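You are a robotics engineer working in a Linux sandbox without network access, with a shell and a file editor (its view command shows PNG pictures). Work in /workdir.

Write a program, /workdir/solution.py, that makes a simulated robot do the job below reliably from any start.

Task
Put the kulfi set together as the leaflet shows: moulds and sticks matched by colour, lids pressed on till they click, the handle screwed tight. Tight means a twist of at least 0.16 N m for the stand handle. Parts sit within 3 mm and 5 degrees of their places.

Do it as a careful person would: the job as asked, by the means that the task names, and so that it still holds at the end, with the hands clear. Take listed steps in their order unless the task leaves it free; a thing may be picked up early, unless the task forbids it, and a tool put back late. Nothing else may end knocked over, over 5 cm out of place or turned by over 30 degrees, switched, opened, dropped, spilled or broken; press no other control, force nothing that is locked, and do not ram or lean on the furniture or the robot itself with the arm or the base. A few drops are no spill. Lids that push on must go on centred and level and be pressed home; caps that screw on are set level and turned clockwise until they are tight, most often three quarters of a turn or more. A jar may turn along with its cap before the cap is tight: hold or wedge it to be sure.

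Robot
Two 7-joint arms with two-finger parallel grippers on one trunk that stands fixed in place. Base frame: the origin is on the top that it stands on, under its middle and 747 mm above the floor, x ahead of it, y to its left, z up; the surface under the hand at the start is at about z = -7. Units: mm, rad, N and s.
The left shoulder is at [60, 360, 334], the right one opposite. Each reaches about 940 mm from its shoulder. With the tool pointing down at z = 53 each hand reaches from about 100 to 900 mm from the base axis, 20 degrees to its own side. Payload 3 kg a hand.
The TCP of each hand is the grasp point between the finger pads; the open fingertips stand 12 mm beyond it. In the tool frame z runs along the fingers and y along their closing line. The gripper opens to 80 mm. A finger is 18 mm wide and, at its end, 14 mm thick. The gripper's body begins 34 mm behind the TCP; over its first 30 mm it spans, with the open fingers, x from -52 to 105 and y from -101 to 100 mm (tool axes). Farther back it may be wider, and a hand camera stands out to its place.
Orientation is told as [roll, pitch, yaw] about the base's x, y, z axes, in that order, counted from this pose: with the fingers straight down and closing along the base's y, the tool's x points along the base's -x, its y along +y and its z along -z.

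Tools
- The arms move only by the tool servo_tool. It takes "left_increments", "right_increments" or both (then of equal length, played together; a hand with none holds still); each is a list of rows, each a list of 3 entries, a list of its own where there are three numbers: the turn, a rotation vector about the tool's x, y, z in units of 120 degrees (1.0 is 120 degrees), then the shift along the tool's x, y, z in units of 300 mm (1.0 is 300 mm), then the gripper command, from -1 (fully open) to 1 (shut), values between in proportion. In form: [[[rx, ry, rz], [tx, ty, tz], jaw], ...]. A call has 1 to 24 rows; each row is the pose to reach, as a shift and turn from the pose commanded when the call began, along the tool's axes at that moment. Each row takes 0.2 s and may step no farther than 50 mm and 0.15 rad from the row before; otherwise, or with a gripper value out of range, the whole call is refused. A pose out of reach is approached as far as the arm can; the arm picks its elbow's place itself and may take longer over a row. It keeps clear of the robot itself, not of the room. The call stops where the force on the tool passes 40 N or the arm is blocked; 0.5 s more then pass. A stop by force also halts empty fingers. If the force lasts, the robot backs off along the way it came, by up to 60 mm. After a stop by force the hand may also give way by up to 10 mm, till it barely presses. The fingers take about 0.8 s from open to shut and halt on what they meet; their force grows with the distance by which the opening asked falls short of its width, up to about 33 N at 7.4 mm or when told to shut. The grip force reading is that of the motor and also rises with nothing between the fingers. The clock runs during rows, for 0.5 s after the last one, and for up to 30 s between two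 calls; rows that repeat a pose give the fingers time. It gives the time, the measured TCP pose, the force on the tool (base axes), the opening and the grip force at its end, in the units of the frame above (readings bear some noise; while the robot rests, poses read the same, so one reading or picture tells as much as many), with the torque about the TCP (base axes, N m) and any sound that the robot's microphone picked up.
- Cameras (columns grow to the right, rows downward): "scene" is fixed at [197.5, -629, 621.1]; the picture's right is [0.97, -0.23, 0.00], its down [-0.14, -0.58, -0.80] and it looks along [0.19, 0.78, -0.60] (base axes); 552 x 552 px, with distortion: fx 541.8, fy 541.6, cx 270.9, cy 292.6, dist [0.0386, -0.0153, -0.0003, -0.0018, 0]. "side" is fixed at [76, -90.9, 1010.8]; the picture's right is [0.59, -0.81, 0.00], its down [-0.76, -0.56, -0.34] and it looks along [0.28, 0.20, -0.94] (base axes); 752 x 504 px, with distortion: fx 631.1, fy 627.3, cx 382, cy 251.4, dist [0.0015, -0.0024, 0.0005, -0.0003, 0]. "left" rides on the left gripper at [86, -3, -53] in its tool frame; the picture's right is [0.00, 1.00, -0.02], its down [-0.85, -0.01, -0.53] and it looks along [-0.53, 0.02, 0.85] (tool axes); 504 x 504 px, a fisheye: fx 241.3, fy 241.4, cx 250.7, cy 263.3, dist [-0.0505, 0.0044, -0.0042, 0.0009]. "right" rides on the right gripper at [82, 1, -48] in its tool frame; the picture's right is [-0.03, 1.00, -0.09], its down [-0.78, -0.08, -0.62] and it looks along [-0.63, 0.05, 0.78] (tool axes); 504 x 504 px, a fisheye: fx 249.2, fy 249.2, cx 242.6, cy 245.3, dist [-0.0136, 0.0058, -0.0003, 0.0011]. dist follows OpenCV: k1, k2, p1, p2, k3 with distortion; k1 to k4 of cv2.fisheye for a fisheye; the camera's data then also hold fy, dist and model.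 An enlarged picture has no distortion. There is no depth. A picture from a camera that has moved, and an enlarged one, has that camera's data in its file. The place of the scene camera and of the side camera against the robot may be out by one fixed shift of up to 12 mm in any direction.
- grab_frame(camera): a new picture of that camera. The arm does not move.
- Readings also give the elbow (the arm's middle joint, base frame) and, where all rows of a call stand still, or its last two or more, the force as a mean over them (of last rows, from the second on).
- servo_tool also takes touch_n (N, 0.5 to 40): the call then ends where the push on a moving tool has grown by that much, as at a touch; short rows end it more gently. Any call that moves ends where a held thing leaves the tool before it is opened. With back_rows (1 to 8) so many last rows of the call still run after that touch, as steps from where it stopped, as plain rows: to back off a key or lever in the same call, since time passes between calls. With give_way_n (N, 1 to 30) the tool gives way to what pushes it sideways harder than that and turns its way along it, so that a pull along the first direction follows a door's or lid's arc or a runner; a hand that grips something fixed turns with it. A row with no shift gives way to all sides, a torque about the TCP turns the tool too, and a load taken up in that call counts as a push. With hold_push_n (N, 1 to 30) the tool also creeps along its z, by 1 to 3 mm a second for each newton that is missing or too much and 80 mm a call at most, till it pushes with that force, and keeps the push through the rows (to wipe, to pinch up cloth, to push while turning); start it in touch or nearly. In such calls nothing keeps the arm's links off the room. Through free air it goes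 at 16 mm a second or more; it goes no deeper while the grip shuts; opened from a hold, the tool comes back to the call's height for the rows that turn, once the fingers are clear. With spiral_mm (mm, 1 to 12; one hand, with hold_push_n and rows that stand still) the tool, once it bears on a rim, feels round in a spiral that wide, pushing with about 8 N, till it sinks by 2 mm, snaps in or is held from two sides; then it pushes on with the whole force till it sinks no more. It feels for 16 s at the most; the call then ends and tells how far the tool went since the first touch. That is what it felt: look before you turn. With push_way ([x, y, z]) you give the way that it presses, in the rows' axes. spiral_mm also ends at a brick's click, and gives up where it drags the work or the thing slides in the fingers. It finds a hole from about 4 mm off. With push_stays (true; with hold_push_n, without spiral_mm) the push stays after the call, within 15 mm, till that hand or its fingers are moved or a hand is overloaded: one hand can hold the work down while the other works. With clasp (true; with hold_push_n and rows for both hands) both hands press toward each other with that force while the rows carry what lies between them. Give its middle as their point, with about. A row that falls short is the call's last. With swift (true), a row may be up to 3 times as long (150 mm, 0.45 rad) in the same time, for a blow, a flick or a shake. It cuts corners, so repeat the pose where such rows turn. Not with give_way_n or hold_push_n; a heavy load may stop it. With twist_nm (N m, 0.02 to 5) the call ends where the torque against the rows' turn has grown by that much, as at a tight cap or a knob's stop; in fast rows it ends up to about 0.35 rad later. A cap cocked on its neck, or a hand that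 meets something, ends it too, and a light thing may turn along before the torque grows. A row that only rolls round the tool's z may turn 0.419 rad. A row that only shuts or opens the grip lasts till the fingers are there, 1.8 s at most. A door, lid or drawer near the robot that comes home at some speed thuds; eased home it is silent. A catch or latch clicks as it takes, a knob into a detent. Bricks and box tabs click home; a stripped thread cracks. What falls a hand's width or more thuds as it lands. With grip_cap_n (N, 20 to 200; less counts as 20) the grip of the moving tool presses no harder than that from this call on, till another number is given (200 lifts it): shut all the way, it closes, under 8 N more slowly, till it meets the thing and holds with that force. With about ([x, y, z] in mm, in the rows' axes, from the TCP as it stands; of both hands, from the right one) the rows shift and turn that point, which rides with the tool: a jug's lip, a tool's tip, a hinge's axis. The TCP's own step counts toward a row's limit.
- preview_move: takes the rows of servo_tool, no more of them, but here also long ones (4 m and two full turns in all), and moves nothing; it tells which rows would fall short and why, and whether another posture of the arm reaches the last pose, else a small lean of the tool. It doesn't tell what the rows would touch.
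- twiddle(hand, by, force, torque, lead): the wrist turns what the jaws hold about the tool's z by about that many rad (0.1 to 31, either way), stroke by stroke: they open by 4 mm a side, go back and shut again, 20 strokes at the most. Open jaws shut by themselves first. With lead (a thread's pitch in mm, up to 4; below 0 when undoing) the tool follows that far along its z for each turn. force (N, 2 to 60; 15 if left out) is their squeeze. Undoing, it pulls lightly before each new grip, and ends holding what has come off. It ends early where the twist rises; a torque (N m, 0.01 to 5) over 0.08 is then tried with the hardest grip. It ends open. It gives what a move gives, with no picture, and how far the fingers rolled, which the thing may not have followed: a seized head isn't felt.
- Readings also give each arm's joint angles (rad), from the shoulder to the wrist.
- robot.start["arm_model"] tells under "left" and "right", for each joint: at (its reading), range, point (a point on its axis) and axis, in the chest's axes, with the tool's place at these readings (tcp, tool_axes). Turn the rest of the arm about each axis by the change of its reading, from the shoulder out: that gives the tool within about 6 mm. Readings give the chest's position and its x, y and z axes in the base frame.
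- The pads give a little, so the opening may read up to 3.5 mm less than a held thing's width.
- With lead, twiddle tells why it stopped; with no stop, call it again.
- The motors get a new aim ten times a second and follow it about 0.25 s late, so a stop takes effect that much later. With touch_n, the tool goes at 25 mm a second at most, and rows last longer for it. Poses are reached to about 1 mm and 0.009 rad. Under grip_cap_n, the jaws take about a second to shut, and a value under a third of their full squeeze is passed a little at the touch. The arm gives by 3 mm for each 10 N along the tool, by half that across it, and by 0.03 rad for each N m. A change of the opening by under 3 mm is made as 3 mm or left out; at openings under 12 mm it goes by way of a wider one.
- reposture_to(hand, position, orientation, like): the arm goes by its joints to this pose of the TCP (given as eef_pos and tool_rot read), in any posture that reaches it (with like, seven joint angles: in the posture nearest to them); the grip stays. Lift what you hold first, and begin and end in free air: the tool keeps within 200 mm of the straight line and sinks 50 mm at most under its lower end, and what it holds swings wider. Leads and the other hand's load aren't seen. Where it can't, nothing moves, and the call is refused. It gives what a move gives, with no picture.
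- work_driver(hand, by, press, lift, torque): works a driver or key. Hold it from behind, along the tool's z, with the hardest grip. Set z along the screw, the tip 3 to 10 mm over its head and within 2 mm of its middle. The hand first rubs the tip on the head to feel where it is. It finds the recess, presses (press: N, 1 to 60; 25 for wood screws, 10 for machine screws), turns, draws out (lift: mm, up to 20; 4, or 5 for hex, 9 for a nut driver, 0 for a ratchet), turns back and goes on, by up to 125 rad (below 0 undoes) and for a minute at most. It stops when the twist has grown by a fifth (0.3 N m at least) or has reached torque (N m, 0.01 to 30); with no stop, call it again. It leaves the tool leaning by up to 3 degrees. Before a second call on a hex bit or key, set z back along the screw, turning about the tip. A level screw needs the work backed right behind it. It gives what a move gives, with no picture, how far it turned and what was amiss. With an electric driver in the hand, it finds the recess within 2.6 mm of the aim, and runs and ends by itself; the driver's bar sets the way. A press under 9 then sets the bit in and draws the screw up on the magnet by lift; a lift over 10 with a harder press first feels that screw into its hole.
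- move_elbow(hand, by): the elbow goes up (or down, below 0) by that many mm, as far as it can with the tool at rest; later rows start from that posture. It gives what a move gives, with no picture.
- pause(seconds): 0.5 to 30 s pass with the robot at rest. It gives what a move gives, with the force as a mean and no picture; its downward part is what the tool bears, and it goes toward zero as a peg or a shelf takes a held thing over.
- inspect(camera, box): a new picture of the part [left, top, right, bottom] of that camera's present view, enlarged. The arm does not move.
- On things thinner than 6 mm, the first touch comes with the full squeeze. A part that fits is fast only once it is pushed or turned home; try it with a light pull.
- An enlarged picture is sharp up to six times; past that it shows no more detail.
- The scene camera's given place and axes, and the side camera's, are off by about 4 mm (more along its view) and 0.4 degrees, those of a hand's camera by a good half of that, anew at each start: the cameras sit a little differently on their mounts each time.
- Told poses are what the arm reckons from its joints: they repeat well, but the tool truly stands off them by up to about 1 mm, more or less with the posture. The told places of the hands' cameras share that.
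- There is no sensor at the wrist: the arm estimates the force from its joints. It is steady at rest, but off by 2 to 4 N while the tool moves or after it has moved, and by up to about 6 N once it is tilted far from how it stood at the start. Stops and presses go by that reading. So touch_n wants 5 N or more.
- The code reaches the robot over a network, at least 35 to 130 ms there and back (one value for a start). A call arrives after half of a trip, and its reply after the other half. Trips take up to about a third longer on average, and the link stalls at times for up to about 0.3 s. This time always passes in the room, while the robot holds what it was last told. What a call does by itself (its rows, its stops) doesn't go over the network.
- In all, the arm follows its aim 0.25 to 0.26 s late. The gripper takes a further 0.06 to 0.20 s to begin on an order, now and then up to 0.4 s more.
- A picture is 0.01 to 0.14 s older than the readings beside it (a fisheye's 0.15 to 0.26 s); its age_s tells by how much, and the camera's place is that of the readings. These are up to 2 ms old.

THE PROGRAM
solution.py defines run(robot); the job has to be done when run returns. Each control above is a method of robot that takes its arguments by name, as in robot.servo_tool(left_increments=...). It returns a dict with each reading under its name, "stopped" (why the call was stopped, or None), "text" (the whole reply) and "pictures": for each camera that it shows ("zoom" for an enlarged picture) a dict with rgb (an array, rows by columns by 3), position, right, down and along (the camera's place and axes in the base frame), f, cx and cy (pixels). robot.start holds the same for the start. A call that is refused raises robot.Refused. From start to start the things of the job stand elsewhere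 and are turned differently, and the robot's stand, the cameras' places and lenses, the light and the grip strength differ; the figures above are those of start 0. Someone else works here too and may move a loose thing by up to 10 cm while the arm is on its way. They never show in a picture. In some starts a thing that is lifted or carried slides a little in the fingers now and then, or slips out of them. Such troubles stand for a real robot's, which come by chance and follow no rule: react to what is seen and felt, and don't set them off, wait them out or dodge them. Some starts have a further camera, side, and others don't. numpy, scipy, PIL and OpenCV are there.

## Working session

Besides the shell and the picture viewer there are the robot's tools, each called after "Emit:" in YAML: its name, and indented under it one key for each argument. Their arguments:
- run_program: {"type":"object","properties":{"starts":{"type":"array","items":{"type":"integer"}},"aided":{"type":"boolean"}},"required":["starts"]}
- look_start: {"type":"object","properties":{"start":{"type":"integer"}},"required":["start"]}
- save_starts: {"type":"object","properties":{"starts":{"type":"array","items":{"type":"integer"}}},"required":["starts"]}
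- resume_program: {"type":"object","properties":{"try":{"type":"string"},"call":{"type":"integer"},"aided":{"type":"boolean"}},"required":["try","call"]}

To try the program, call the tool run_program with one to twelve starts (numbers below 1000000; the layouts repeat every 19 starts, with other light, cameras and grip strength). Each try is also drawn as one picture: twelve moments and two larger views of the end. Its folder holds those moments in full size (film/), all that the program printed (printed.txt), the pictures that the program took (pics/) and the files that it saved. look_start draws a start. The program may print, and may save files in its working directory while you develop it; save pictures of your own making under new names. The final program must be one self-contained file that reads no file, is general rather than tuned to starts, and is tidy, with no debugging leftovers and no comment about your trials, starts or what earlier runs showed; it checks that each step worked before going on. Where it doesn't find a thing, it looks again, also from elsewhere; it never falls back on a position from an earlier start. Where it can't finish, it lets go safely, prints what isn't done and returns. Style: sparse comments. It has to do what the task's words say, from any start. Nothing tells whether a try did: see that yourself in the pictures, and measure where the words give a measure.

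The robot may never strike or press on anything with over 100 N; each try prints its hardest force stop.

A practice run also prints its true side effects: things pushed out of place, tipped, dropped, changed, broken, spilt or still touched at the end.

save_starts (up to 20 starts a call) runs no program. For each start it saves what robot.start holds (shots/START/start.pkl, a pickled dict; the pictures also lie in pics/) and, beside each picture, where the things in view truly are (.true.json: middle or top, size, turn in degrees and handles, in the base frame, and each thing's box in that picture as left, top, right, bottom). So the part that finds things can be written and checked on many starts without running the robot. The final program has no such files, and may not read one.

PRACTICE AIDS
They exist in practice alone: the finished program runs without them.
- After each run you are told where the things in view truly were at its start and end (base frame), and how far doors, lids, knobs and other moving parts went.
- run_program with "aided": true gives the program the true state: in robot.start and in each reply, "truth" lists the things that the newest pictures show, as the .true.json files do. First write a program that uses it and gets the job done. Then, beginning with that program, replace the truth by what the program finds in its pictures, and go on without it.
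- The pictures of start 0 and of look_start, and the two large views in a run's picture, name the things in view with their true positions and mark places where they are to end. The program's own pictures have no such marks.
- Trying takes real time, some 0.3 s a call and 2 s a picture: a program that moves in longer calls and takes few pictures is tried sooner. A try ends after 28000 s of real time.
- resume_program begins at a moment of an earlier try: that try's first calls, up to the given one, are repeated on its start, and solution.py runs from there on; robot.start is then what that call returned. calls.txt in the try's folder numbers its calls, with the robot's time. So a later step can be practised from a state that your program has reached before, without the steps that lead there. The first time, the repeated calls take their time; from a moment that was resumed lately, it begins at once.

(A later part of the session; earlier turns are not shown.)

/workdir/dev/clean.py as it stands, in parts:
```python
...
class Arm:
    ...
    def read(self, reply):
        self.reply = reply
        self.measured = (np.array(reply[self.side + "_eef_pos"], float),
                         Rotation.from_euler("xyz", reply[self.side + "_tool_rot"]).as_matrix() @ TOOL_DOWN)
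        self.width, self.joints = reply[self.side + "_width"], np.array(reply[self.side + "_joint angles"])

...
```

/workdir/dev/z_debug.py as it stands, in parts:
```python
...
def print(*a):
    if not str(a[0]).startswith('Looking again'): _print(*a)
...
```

```bash
cd /workdir && cat dev/d_plan.py
```

```text
# `foot` is the part's foot in the tool frame, `lean` the angle about the tool's y from its -z to the part's axis.
# A final grip can bring the part home; the others only serve to set it down elsewhere.
# With `lands`, the fingertips feel for what is under them before they close.
Grip = namedtuple("Grip", "foot lean width final lands")
Approach = namedtuple("Approach", "cost place axes")
Transfer = namedtuple("Transfer", "cost arm grip part start")
Removal = namedtuple("Removal", Transfer._fields)
Shove = namedtuple("Shove", "cost arm stroke part start")
Drag = namedtuple("Drag", Shove._fields)
Relocation = namedtuple("Relocation", Shove._fields)
NO_TRANSFER = Transfer(np.inf, None, None, None, None)
COST = itemgetter(0)
GRASP_PLAY, RELEASE_PLAY = 7.0, 3.0
# Heights and radii at which a part can be taken, the usual one first.
GRIP_SITES = {"handle": [(77.8, 16.6), (45, 6.7), (8, 10.6)], "mould": [(75.2, 21.25), (42, 18.2), (10, 15.2)],
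              "lid": [(5.2, 24.05), (-1, 24.05)], "stick": [(96, 6.5), (60, 2.9), (25, 2.9)], "post": [(66, 7.8)]}


def side_grip(part, site, lean, slant=0.0):
    """The grip across one of the part's sites. Close over the floor, the part is held nearer to the fingertips."""
    level, radius = part.scale * np.array(GRIP_SITES[part.kind][site])
    corner = np.array([-PAD_HALF_WIDTH * np.clip(slant / 0.4, -1, 1), 0, FINGERTIP - PAD_MIDDLE])
    drop = PAD_HALF_WIDTH * abs(np.sin(slant)) + corner[2] * np.cos(slant)
    room = (part.foot + level * part.axis)[2] - part.hull()[:, 2].min() - 0.8
    contact = PAD_MIDDLE * UP + max(1 - room / drop, 0) * corner
    final = site == 0 and {"handle": lean == 0, "lid": False}.get(part.kind, abs(lean) < 1.8)
    return Grip(tuple(np.round(contact - level * UP @ tool_axes(0, lean), 2)), lean, 2 * radius, final, room < drop)


def grips(part):
    """The ways to take the part from above as it stands or lies."""
    found = []
    if part.kind == "lid" and part.tilt < 0.7:
        found.append(Grip((0, 0, FINGERTIP + 11.8 * part.scale + 0.5), 0.0, 14.4 * part.scale, True, True))
    if part.upright:
        return found + [side_grip(part, 0, slant, slant) for slant in np.radians(np.arange(-48, 49, 12))]
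    return found + [side_grip(part, site, slant + tilt, slant) for site in range(len(GRIP_SITES[part.kind]))
                    for slant in np.radians(np.arange(-48, 49, 12 if site else 6)) for tilt in (-part.tilt, part.tilt)]


def grip_poses(part, grip, spins):
    """Tool poses for the grip, spun about the part's axis. At no spin the closing line is level."""
    spins = spins + np.arctan2(part.axis[1], part.axis[0])
    axes = turn(swing(UP, part.axis)) @ turn(np.outer(spins, UP)) @ tool_axes(0, grip.lean)
    return part.foot - axes @ grip.foot, axes


def easier_pose(arm, part, spin):
    """The pose for the arm's grip at this spin or half a turn on, whichever turns its wrist less."""
    places, axes = grip_poses(part, arm.grip, spin + np.array([0, np.pi]))
    row = np.abs(arm.chain.inverse(places, axes)[0][:, 6] - arm.chain.neutral[6]).argmin()
    return places[row], axes[row]


class Relief:
    """Height maps, in 1 mm cells, of the things on the table.

    The work area lies round `middle`. The leaflet begins at x = `far`, or behind `free_to` if that is farther.
    `ledges` marks the cells in which an edge shows on the table, such as a tray's rim.
    """

    CORNER, SHAPE = np.array([0, -1000]), (800, 2000)
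    MARGINS = (0.5, 1.8, 3, 5, 8, 13)
    PENALTIES = np.array([np.inf, 8, 4.5, 2.5, 1.2, 0.4, 0])
    HALF_WIDTH, DEPTH, CEILING, WRIST = 590, 660, 345, 78
    ROBOT = np.array([(60, 360, 115), (60, -360, 115), (0, 0, 85), (-1000, 0, 980)])

    def __init__(self, middle, far, ledges, bodies, free_to=0.0):
        self.middle, self.far, self.ledges, self.bodies, self.free_to = middle, far, ledges, bodies, free_to
        self.layers = {}

    def layer(self, beside, above):
        """The heights with a margin beside and above all things, which are drawn slice by slice."""
        if (beside, above) not in self.layers:
            slices = []
            for body in self.bodies:
                levels = np.union1d(body.levels, np.arange(0, body.height, 4))
                sine, bearing = np.hypot(*body.axis[:2]), np.degrees(np.arctan2(*body.axis[:2]))
                for level, radius in zip(levels, np.interp(levels, body.levels, body.radii)):
                    x, y, z = body.foot + level * body.axis - np.r_[self.CORNER, 0]
                    size = round(radius * abs(body.axis[2]) + 2 * sine + beside), round(radius + beside)
                    slices.append((z + radius * sine + above, (round(y), round(x)), size, bearing))
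            heights = np.full(self.SHAPE, self.middle[2] - 3, np.float32)
            for top, centre, size, bearing in sorted(slices):
                cv2.ellipse(heights, centre, size, bearing, 0, 360, float(top), -1)
            self.layers[beside, above] = heights.ravel().astype(np.float16)
        return self.layers[beside, above]

    def cells(self, points):
        x, y = np.moveaxis(np.rint(points[..., :2] - self.CORNER).astype(int), -1, 0)
        return np.ravel_multi_index((x, y), self.SHAPE, mode="clip")

    def overreach(self, points):
        """How far the points lie beyond the work area, which is deeper on either side of the leaflet."""
        deeper = np.interp(np.abs(points[..., 1] - self.middle[1]), [260, 310], [0, 100])
        return points[..., 0] - np.maximum(self.far + deeper, self.free_to)

    def backdrop(self, points):
        """A slope that lies over the leaflet, which leans back behind the stand."""
        return self.middle[2] + np.clip(self.overreach(points) / 0.4, 0, 260)

    def admits(self, points):
        """Whether each set of points keeps off the robot's columns and the walls."""
        clear = [(np.hypot(points[..., 0] - x, points[..., 1] - y) > radius).all(-1) for x, y, radius in self.ROBOT]
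        return np.all(clear, axis=0) & (self.leeway(points) > 0)

    def leeway(self, points):
        """How far each set of points keeps within the sides and the back of the room that the arms may use."""
        aside = np.abs(points[..., 1] - self.middle[1]).max(-1)
        return np.minimum(self.HALF_WIDTH - aside, self.DEPTH - points[..., 0].max(-1))

    def headroom(self, points):
        """How far each set of points has to rise to pass well over everything near it."""
        needed = np.maximum(self.layer(100, 15)[self.cells(points)], self.backdrop(points) + 15)
        return (needed - points[..., 2]).max(-1)

    def wrist_room(self, balls):
        """The height by which each set of the wrist's balls is clear."""
        below = np.maximum(self.layer(self.WRIST - 10, 0)[self.cells(balls)], self.backdrop(balls + 40 * X) + 10)
        return (balls[..., 2] - self.WRIST - below).min(-1)

    def penalty(self, fingers, rest):
        """The cost of the hand's nearness to things, for each of several poses."""
        points = np.concatenate([fingers, rest], axis=1)
        cells, heights = self.cells(points), points[..., 2]
        kept = sum((self.layer(margin, margin)[cells] < heights).all(1) for margin in self.MARGINS)
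        over_slope = np.where(self.overreach(points) > -20, heights - self.backdrop(points), np.inf).min(1)
        inside = (over_slope > -3) & (rest[..., 2].min(1) > self.middle[2] + 18) & self.admits(rest)
        on_ledge = (self.ledges.ravel()[cells] & (heights < self.middle[2] + TRAY_RIM)).sum(1)
        cost = self.PENALTIES[kept] + np.clip(1 - over_slope / 80, 0, 1) + np.minimum(on_ledge, 6)
        return np.where(inside, cost, np.inf)


class Planner:
    """Chooses arms, grips and tool poses for one state of the table.

    Goals map poses of a part to the cost of going on from there, which is 0 for a seat.
    Failures are pairs of arm and approach, with no arm where something was in the fingers' way.
    """

    def __init__(self, arms, relief, failures):
        self.arms, self.relief, self.bodies, self.failures = arms, relief, relief.bodies, failures
        self.approaches = {}

    def free_arms(self):
        return [arm for arm in self.arms if not arm.held]

    @lru_cache(maxsize=2)
    def relief_round(self, part):
        """The relief without the part and what it sits on."""
        others = [body for body in self.bodies if body is not part and
                  (body.kind == "plate" or not part.upright or np.linalg.norm((body.centre - part.centre)[:2]) > 8)]
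        relief = Relief(self.relief.middle, self.relief.far, self.relief.ledges, others, part.hull()[:, 0].max() - 8)
        if len(others) == len(self.bodies):
            relief.layers = self.relief.layers
        return relief

    def rate(self, arm, places, axes, opening, relief, cost):
        """Adds to the poses' costs for nearness to things, to the arm's limits and to poses that failed."""
        cost = cost + np.arccos(-axes[:, 2, 2].clip(-1, 1))
        rows = np.flatnonzero(cost < np.inf)
        cost[rows] += relief.penalty(*(places[rows, None] + points @ axes[rows].swapaxes(1, 2)
                                       for points in arm.surface(opening)))
        rows = np.flatnonzero(cost < np.inf)
        if len(rows):
            lifts = np.array([0, 70, 170])[:, None, None] * UP
            joints, ease = arm.reach((places[rows] + lifts).reshape(-1, 3), np.tile(axes[rows], (len(lifts), 1, 1)))
            joints, ease = joints[:len(rows)], ease.reshape(len(lifts), -1).min(0)
            balls = arm.chain.wrist_points(joints)
            ease = np.min([ease, relief.wrist_room(balls) / 15, (relief.leeway(balls) - 50) / 20], axis=0)
            cost[rows] += np.where(ease > 0, 1.5 * (1 - ease) ** 2 + 0.15 * np.abs(joints[:, 6]), np.inf)
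        for culprit, failed in self.failures:
            alike = np.exp(-((axes - failed.axes) ** 2).sum((1, 2)))
            apart = np.linalg.norm(places - failed.place, axis=1)
            cost += (culprit is arm) * (apart < 25) * (1 + 4 * alike)
            cost += (culprit is None) * (apart < 15) * 7 * (axes[:, :, 1] @ failed.axes[:, 1]) ** 4
        return cost

    def weigh(self, arm, part, grip, relief):
        places, axes = grip_poses(part, grip, np.radians(np.arange(0, 360, 7.5)))
        roll = np.abs(axes[:, 2, 1])
        opening = grip.width + (GRASP_PLAY if part in self.bodies else RELEASE_PLAY)
        fits = not part.contains(places[0] + arm.surface(opening)[1] @ axes[0].T, 2).any()
        cost = np.where(fits & (roll < (0.15 if grip.lands else 0.3)) & (axes[:, 2, 2] < 0.3), 4 * roll, np.inf)
        cost = self.rate(arm, places, axes, opening, relief, cost)
        return Approach(cost.min(), places[cost.argmin()], axes[cost.argmin()])

    def options(self, part, pairs):
        """The best approach to the part for each pair of arm and grip."""
        relief = self.relief_round(part)
        for arm, grip in pairs:
            if (arm, part, grip) not in self.approaches:
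                self.approaches[arm, part, grip] = self.weigh(arm, part, grip, relief)
        return [self.approaches[arm, part, grip] for arm, grip in pairs]

    def transfer(self, part, goals):
        """The cheapest way to bring the part to one of the goals."""
        best = NO_TRANSFER
        if part.kind == "lid" and part.axis[2] < -0.2:
            return next((plan for plan in self.pick_ups(part) if np.cos(plan.grip.lean) < -0.85), best)
        pairs = [(arm, grip) for arm in self.arms for grip in grips(part)
                 if (grip.final or any(goals.values())) and not (arm.held and part in self.bodies)]
        starts = dict(zip(pairs, self.options(part, pairs)))
        for goal in sorted(goals, key=goals.get):
            fitting = [pair for pair in pairs
                       if (pair[1].final or goals[goal]) and starts[pair].cost + goals[goal] < best.cost]
            for pair, end in zip(fitting, self.options(goal, fitting) if fitting else []):
                if starts[pair].cost + end.cost + goals[goal] < best.cost:
                    best = Transfer(starts[pair].cost + end.cost + goals[goal], *pair, part, starts[pair])
        return best

    def pick_ups(self, part):
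        """The possible ways to take the part, the easiest first."""
        pairs = list(product(self.free_arms(), grips(part)))
        plans = [Transfer(start.cost, *pair, part, start) for pair, start in zip(pairs, self.options(part, pairs))]
        return sorted((plan for plan in plans if plan.cost < np.inf), key=COST)

    def stroke(self, arm, part, places, axes, strokes, cost):
        """The easiest of several strokes with shut fingers, as its start and its shift."""
        relief = self.relief_round(part)
        for progress in (0.5, 1):
            cost = self.rate(arm, places + progress * strokes, axes, 0, relief, cost)
        row = cost.argmin()
        return Approach(cost[row] / 3, places[row], axes[row]), np.broadcast_to(strokes, places.shape)[row]

    def slides(self, part):
        """The free ways for the part along the table, as (way, length, the part at the end)."""
        bodies, bearing = self.relief_round(part).bodies, np.arctan2(part.axis[1], part.axis[0])
        for way, length in product(heading(bearing + np.arange(16) * np.pi / 8), (30, 60, 90)):
            stages = [part.at(part.foot + shift * way, part.axis) for shift in range(15, length + 1, 15)]
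            if not any(stage.overlaps(body) and not (stage is stages[0] and part.overlaps(body))
                       for stage, body in product(stages, bodies)):
                yield way, length, stages[-1].flat() if part.kind == "lid" else stages[-1]

    def shoves(self, part):
        """Ways to push the part from behind with shut fingers. Each tells where the part should end up."""
        yaw, pitch, gap = (v.ravel() for v in np.meshgrid(np.radians(np.arange(0, 360, 15)),
                                                          [-0.55, -0.3, 0, 0.2, 0.4], [0, 10, 20]))
        axes = np.array([tool_axes(*angles) for angles in zip(yaw, pitch)])
        share = 0.2 if part.upright else 0.5 if part.kind in ("mould", "lid") else 0.8
        for (way, length, moved), arm in product(self.slides(part), self.free_arms()):
            behind = part.foot + share * part.height * part.axis - np.outer(np.arange(0, 140, 2), way)
            back = behind[np.flatnonzero(part.contains(behind, 15)).max(initial=10)]
            places = back - 4 * UP - np.outer(gap, way) - FINGERTIP * axes[:, :, 2]
            cost = self.rate(arm, places, axes, 0, self.relief, gap / 10)
            start, shift = self.stroke(arm, part, places, axes, np.outer(length + 5 + gap / 2, way), cost)
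            yield Shove(start.cost + 5 + length / 15, arm, shift, moved, start)

    def drags(self, part):
        """Ways to draw a lid out of a corner, with the shut fingers resting on its leading edge."""
        if part.kind != "lid":
            return
        axes = np.array([tool_axes(yaw, pitch) for yaw in np.radians(np.arange(0, 360, 15))
                         for pitch in np.arange(-0.8, 0.7, 0.1)])
        for (way, length, moved), arm in product(self.slides(part), self.free_arms()):
            edge = part.centre + 0.8 * part.radius * unit(way - (way @ part.axis) * part.axis)
            places = edge - FINGERTIP * axes[:, :, 2]
            cost = self.rate(arm, places, axes, 0, self.relief_round(part), 0)
            start, shift = self.stroke(arm, part, places, axes, (length + 5) * way, cost)
            yield Drag(start.cost + 7 + length / 15, arm, shift, moved, start)

    def relocation(self, kind, shift):
        """The easiest way to carry the stand, without turning it, by its handle or post."""
        part = next(body for body in self.bodies if body.kind == kind)
        others = [body for body in self.bodies if np.linalg.norm((body.centre - part.centre)[:2]) > 80 * part.scale]
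        reliefs = self.relief_round(part), Relief(self.relief.middle, self.relief.far, self.relief.ledges, others)
        plans = []
        for arm, grip in product(self.free_arms(), grips(part)):
            places, axes = grip_poses(part, grip, np.radians(np.arange(0, 360, 15)))
            cost = np.zeros(len(places))
            for offset, relief in zip((0, shift), reliefs):
                cost = self.rate(arm, places + offset, axes, grip.width + GRASP_PLAY, relief, cost)
            start = Approach(cost.min(), places[cost.argmin()], axes[cost.argmin()])
            plans.append(Relocation(start.cost, arm, shift, part, start))
        return min(plans, key=COST, default=NO_TRANSFER)

    def extended(self, goals, stopovers):
        """The goals together with those stopovers from which one of them can be reached."""
        costs = {spot: 4 + self.transfer(spot, goals).cost for spot in stopovers}
        return {**goals, **{spot: cost for spot, cost in costs.items() if cost < np.inf}}

    def delivery(self, arm, goals):
        """The cheapest goal for the part that the arm holds, as (cost, goal, approach)."""
        ends = [(self.options(goal, [(arm, arm.grip)])[0], goal) for goal in goals if arm.grip.final or goals[goal]]
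        return min([(end.cost + goals[goal], goal, end) for end, goal in ends] + [(np.inf, None, None)], key=COST)
```

```bash
cd /workdir && ls runs/036_start1011 runs/036_start1011/film; ls runs/036_start1011/pics | tail -20; cat runs/036_start1011/printed.txt | cut -c1-300 | head -50; wc -l runs/036_start1011/calls.txt
```

```text
runs/036_start1011:
calls.txt
film
film.png
pics
printed.txt
solution.py

runs/036_start1011/film:
00_0s.png
01_85s.png
02_143s.png
03_427s.png
04_689s.png
05_1172s.png
06_1449s.png
07_1981s.png
08_2480s.png
09_3407s.png
10_3985s.png
11_4482s.png
959_zoom.json
959_zoom.png
962_zoom.json
962_zoom.png
972_right.json
972_right.png
973_zoom.json
973_zoom.png
977_zoom.json
977_zoom.png
978_zoom.json
978_zoom.png
985_right.json
985_right.png
986_zoom.json
986_zoom.png
997_left.json
997_left.png
998_zoom.json
998_zoom.png
Looking again: the yellow mould is not where it was.
Looking again: the pink stick found no flat place.
Looking again: the left arm did not get there (stopped in row 4 (left hand): the force on the tool passed its limit at 55 N (the readings are from after the stop); the commanded pose is now the measured one).
Looking again: the left arm did not get there (stopped in row 7 (left hand): the force on the tool passed its limit at 64 N (the readings are from after the stop); the commanded pose is now the measured one).
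Looking again: the left arm did not get there (stopped in row 7 (left hand): the force on the tool passed its limit at 46 N (the readings are from after the stop); the commanded pose is now the measured one).
Looking again: the left arm did not get there (stopped in row 7 (left hand): the force on the tool passed its limit at 60 N (the readings are from after the stop); the commanded pose is now the measured one).
Looking again: the left arm did not get there (stopped in row 7 (left hand): the force on the tool passed its limit at 56 N (the readings are from after the stop); the commanded pose is now the measured one).
Looking again: the left arm did not get there (stopped in row 7 (left hand): the force on the tool passed its limit at 63 N (the readings are from after the stop); the commanded pose is now the measured one).
Looking again: the left arm did not get there (stopped in row 7 (left hand): the force on the tool passed its limit at 62 N (the readings are from after the stop); the commanded pose is now the measured one).
Looking again: the left arm did not get there (stopped in row 7 (left hand): the force on the tool passed its limit at 65 N (the readings are from after the stop); the commanded pose is now the measured one).
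Looking again: the left arm did not get there (stopped in row 7 (left hand): the force on the tool passed its limit at 69 N (the readings are from after the stop); the commanded pose is now the measured one).
Looking again: the left arm did not get there (stopped in row 7 (left hand): the force on the tool passed its limit at 77 N (the readings are from after the stop); the commanded pose is now the measured one).
Looking again: the left arm did not get there (stopped in row 7 (left hand): the force on the tool passed its limit at 68 N (the readings are from after the stop); the commanded pose is now the measured one).
Looking again: the left arm did not get there (stopped in row 7 (left hand): the force on the tool passed its limit at 61 N (the readings are from after the stop); the commanded pose is now the measured one).
Looking again: the left arm did not get there (stopped in row 7 (left hand): the force on the tool passed its limit at 76 N (the readings are from after the stop); the commanded pose is now the measured one).
Looking again: the left arm did not get there (stopped in row 7 (left hand): the force on the tool passed its limit at 75 N (the readings are from after the stop); the commanded pose is now the measured one).
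Looking again: the left arm did not get there (stopped in row 7 (left hand): the force on the tool passed its limit at 66 N (the readings are from after the stop); the commanded pose is now the measured one).
Looking again: the left arm did not get there (stopped in row 7 (left hand): the force on the tool passed its limit at 79 N (the readings are from after the stop); the commanded pose is now the measured one).
Looking again: the left arm did not get there (stopped in row 7 (left hand): the force on the tool passed its limit at 58 N (the readings are from after the stop); the commanded pose is now the measured one).
Looking again: the left arm did not get there (stopped in row 7 (left hand): the force on the tool passed its limit at 65 N (the readings are from after the stop); the commanded pose is now the measured one).
Looking again: the left arm did not get there (stopped in row 7 (left hand): the force on the tool passed its limit at 72 N (the readings are from after the stop); the commanded pose is now the measured one).
Looking again: the left arm did not get there (stopped in row 7 (left hand): the force on the tool passed its limit at 53 N (the readings are from after the stop); the commanded pose is now the measured one).
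Looking again: the left arm did not get there (stopped in row 7 (left hand): the force on the tool passed its limit at 50 N (the readings are from after the stop); the commanded pose is now the measured one).
Looking again: the left arm did not get there (stopped in row 7 (left hand): the force on the tool passed its limit at 70 N (the readings are from after the stop); the commanded pose is now the measured one).
Looking again: the left arm did not get there (stopped in row 7 (left hand): the force on the tool passed its limit at 76 N (the readings are from after the stop); the commanded pose is now the measured one).
Looking again: the left arm did not get there (stopped in row 7 (left hand): the force on the tool passed its limit at 78 N (the readings are from after the stop); the commanded pose is now the measured one).
Looking again: the left arm did not get there (stopped in row 7 (left hand): the force on the tool passed its limit at 64 N (the readings are from after the stop); the commanded pose is now the measured one).
Looking again: the left arm did not get there (stopped in row 7 (left hand): the force on the tool passed its limit at 76 N (the readings are from after the stop); the commanded pose is now the measured one).
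Looking again: the left arm did not get there (stopped in row 7 (left hand): the force on the tool passed its limit at 56 N (the readings are from after the stop); the commanded pose is now the measured one).
Looking again: the left arm did not get there (stopped in row 7 (left hand): the force on the tool passed its limit at 51 N (the readings are from after the stop); the commanded pose is now the measured one).
While leaving: the left arm did not get there (stopped in row 7 (left hand): the force on the tool passed its limit at 64 N (the readings are from after the stop); the commanded pose is now the measured one).
While leaving: the left arm did not get there (stopped in row 6 (left hand): the force on the tool passed its limit at 51 N (the readings are from after the stop); the commanded pose is now the measured one).
Not done: pink stick.
2236 runs/036_start1011/calls.txt
```

View /workdir/runs/036_start1011/film.png

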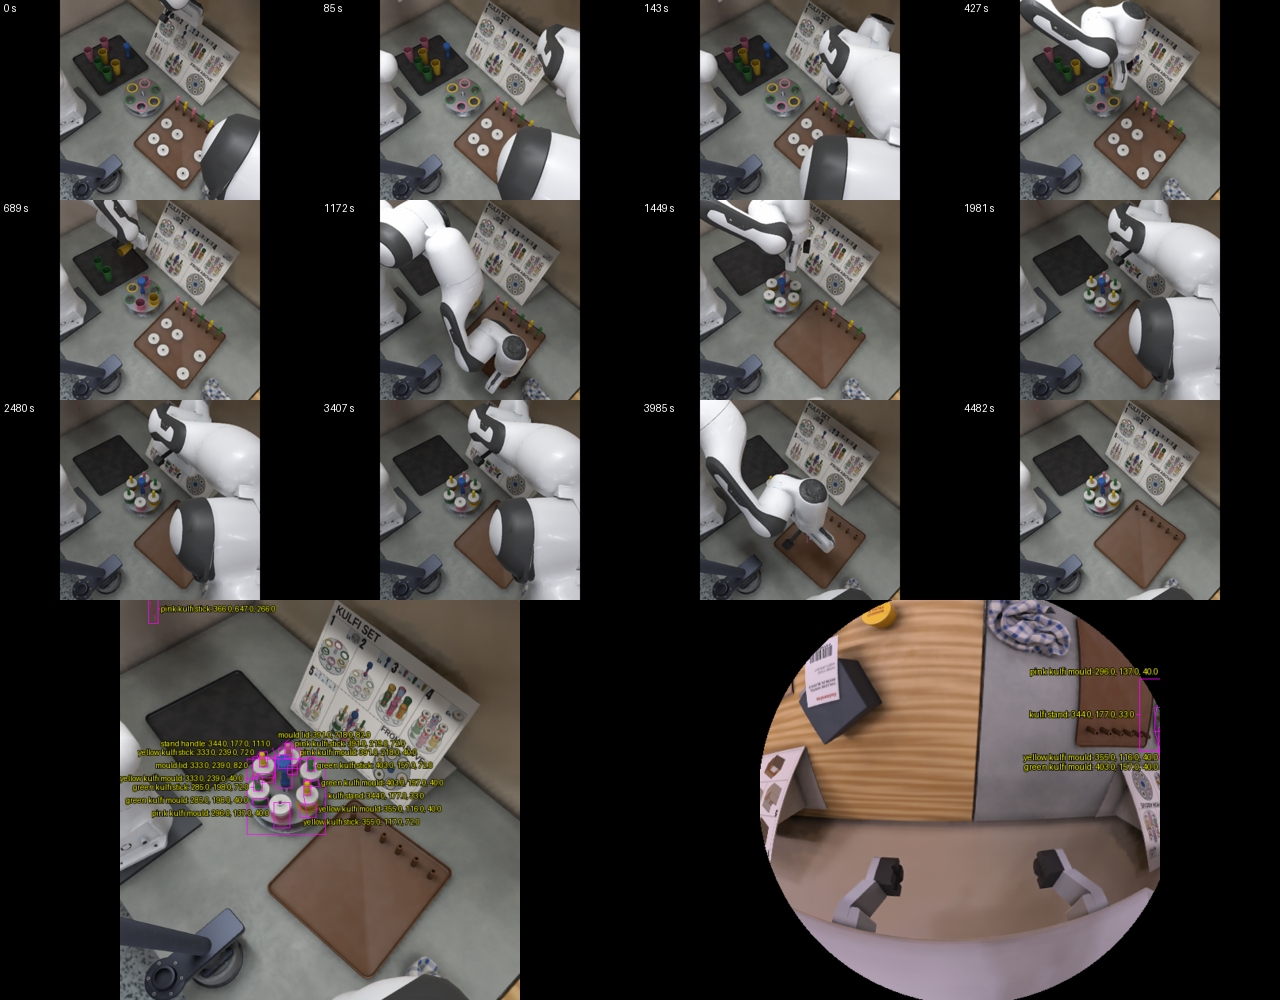

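```bash
cd /workdir && head -5 runs/036_start1011/calls.txt; cat > dev/cs.py <<'E'
import sys,re
# compact view of calls.txt: cs.py run from to
run=sys.argv[1]
L=open(f'runs/{run}/calls.txt').read().splitlines()
m={'servo_tool':'s','pause':'p','grab_frame':'G','inspect':'z','twiddle':'T','reposture_to':'R'}
s=''.join(next((v for k,v in m.items() if k in l),'?') for l in L)
a,b=(int(sys.argv[2]),int(sys.argv[3])) if len(sys.argv)>2 else (0,len(s))
for i in range(a,min(b,len(s)),100): print(i+1,L[i].split()[1:4],s[i:i+100])
print([x.start()+1 for x in re.finditer(r'(s+pG){4,}',s)])
E
python dev/cs.py 036_start1011
```

```text
1 0.8 s servo_tool
2 3.2 s servo_tool
3 4.0 s servo_tool
4 5.2 s pause
5 5.4 s grab_frame
1 ['0.8', 's', 'servo_tool'] ssspGssspGsssssssspGzssspGzssspGzssspGzsssspGzsssspGzsssssssspGzssspGzssspGzssspGzssspGzssspGzssspGs
101 ['141.4', 's', 'servo_tool'] sspGssspGsssssspGssspGssspGsssspGzspzssssssspGzspzzssTTTspGzsssspGzspzssssssspGzsspzzzzsssspGzsssspG
201 ['408.5', 's', 'inspect'] zspzssssssspGzsspzzsssspGzssssspGzsspzsssssssspGzsspzzsssspGzssssspGzsspzsssspGssspGssspGsssssspGsss
301 ['554.1', 's', 'pause'] pGssspGsssssssspGzssspGzsssspGzsssspGzspzssssssspGzsspzssssssssspGzsspzsssssssspGzzzsspzzzssssssssss
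401 ['791.4', 's', 'servo_tool'] sssspGzsspzssssssspGzsspzzsssspGzsssssssspGzsspzsssssssspGzsspzzsssspGzsssssssssspGzsspzssssssspGzzz
501 ['959.9', 's', 'servo_tool'] sspzzzzsssspGzsssspGzsspzsssssssspGzsspzzssssspGzsssspGzsspzsssssssspGzsspzzssssspGzssssssssspGzsspz
601 ['1124.4', 's', 'servo_tool'] sssssssspGzsspzzssssspGzsssspGzspzsssssssspGzsspzzssssspGzsssssssspGzsspzssssssssspGzzzsspzzssssspGz
701 ['1274.5', 's', 'servo_tool'] ssssspGzsspzssssssssspGzsspzzssssspGzssssspGzsspzsssssssRsssspGzsspzzssssspGzssssssssspGzspzsssssssp
801 ['1449.3', 's', 'grab_frame'] GzsspzzssssspGzssssssssspGzspzssssssspGzsspzzssssspGzsssssssssspGzspzssssssspGzsspzzssssspGzssssssss
901 ['1618.0', 's', 'pause'] pGzspzsssssssspGzsspzzssssspGzssssssssspGzspzssssssspGzzzsssspGzzzsssspGzzzssspGzzzssspGzzzssspGzzzs
1001 ['1772.3', 's', 'servo_tool'] ssspGzzzsssspGzzzsspzzzsssssspGssspGssspGssssssspGssspGssspGsssssssspGzzzssspGzzzssssssssspGssspGsss
1101 ['1962.2', 's', 'pause'] pGsssssspGssspGssspGsssssssssssspGssspGssspGsssssspGssspGssspGsssssssssssspGssspGssspGsssssspGssspGs
1201 ['2167.3', 's', 'servo_tool'] sspGsssssssssssspGssspGssspGsssssspGssspGssspGsssssssssssspGssspGssspGsssssspGssspGssspGssssssssssss
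1301 ['2418.1', 's', 'pause'] pGssspGssspGsssssspGssspGssspGsssssssssssspGssspGssspGsssssspGssspGssspGsssssssssssspGssspGssspGssss
1401 ['2623.4', 's', 'servo_tool'] sspGssspGssspGsssssssssssspGssspGssspGsssssspGssspGssspGsssssssssssspGssspGssspGsssssspGssspGssspGss
1501 ['2858.6', 's', 'servo_tool'] sssssssssspGssspGssspGsssssspGssspGssspGsssssssssssspGssspGssspGsssssspGssspGssspGsssssssssssspGsssp
1601 ['3072.6', 's', 'grab_frame'] GssspGsssssspGssspGssspGsssssssssssspGssspGssspGsssssspGssspGssspGsssssssssssspGssspGssspGsssssspGss
1701 ['3277.8', 's', 'servo_tool'] spGssspGsssssssssssspGssspGssspGsssssspGssspGssspGsssssssssssspGssspGssspGsssssspGssspGssspGssssssss
1801 ['3523.1', 's', 'servo_tool'] sssspGssspGssspGsssssspGssspGssspGsssssssssssspGssspGssspGsssssspGssspGssspGsssssssssssspGssspGssspG
1901 ['3727.1', 's', 'servo_tool'] sssssspGssspGssspGssssssssssssspGssspGssspGsssssspGssspGssspGsssssssssssspGssspGssspGsssssspGssspGss
2001 ['3933.3', 's', 'servo_tool'] spGssssssssssssspGssspGssspGsssssspGssspGssspGsssssssssssspGssspGssspGsssssspGssspGssspGssssssssssss
2101 ['4183.6', 's', 'servo_tool'] spGssspGssspGsssssspGssspGssspGssssssssssssspGssspGssspGsssssspGssspGssspGssssssssssssspGssspGssspGs
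2201 ['4387.4', 's', 'servo_tool'] ssssspGssspGssspGsssssssssssssssssss
[95, 274, 1024, 1082]
```

```bash
cd /workdir && ls runs/036_start1011/pics/*.png | wc -l; ls runs/036_start1011/pics/*.png | sed 's/.*\///' | sort -n | tail -40 | tr '\n' ' '; cat dev/sheet.py
```

```text
451
2015_left.png 2023_right.png 2028_right.png 2033_right.png 2047_left.png 2052_left.png 2057_left.png 2065_right.png 2070_right.png 2075_right.png 2091_left.png 2096_left.png 2101_left.png 2109_right.png 2114_right.png 2119_right.png 2133_left.png 2138_left.png 2143_left.png 2151_right.png 2156_right.png 2161_right.png 2176_left.png 2181_left.png 2187_left.png 2195_right.png 2200_right.png 2205_right.png 2220_left.png 2225_left.png 2230_left.png 2238_right.png 2243_right.png 2248_right.png 2263_left.png 2268_left.png 2273_left.png 2281_right.png 2286_right.png 2291_right.png import sys, cv2, numpy as np
def sheet(ims,n,w,h):
    o=[]
    for im in ims:
        s=min(w/im.shape[1],h/im.shape[0]); t=cv2.resize(im,None,fx=s,fy=s,interpolation=cv2.INTER_AREA if s<1 else cv2.INTER_CUBIC); c=np.zeros((h,w,3),np.uint8); c[:min(h,t.shape[0]),:min(w,t.shape[1])]=t[:h,:w]; o.append(c)
    while len(o)%n: o.append(np.zeros((h,w,3),np.uint8))
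    return np.vstack([np.hstack(o[i:i+n]) for i in range(0,len(o),n)])
if __name__=='__main__':
    out,n,w=sys.argv[1],int(sys.argv[2]),int(sys.argv[3])
    ims=[]
    for f in sys.argv[4:]:
        im=cv2.imread(f)
        import json,os
        j=f[:-4]+'.json'
        if os.path.exists(j) and json.load(open(j))['down'][2]>0: im=im[::-1,::-1].copy()
        cv2.putText(im,f.split('/')[-1][:-4],(4,16),0,0.55,(0,255,255),1); ims.append(im)
    cv2.imwrite(out,sheet(ims,n,w,w))
```

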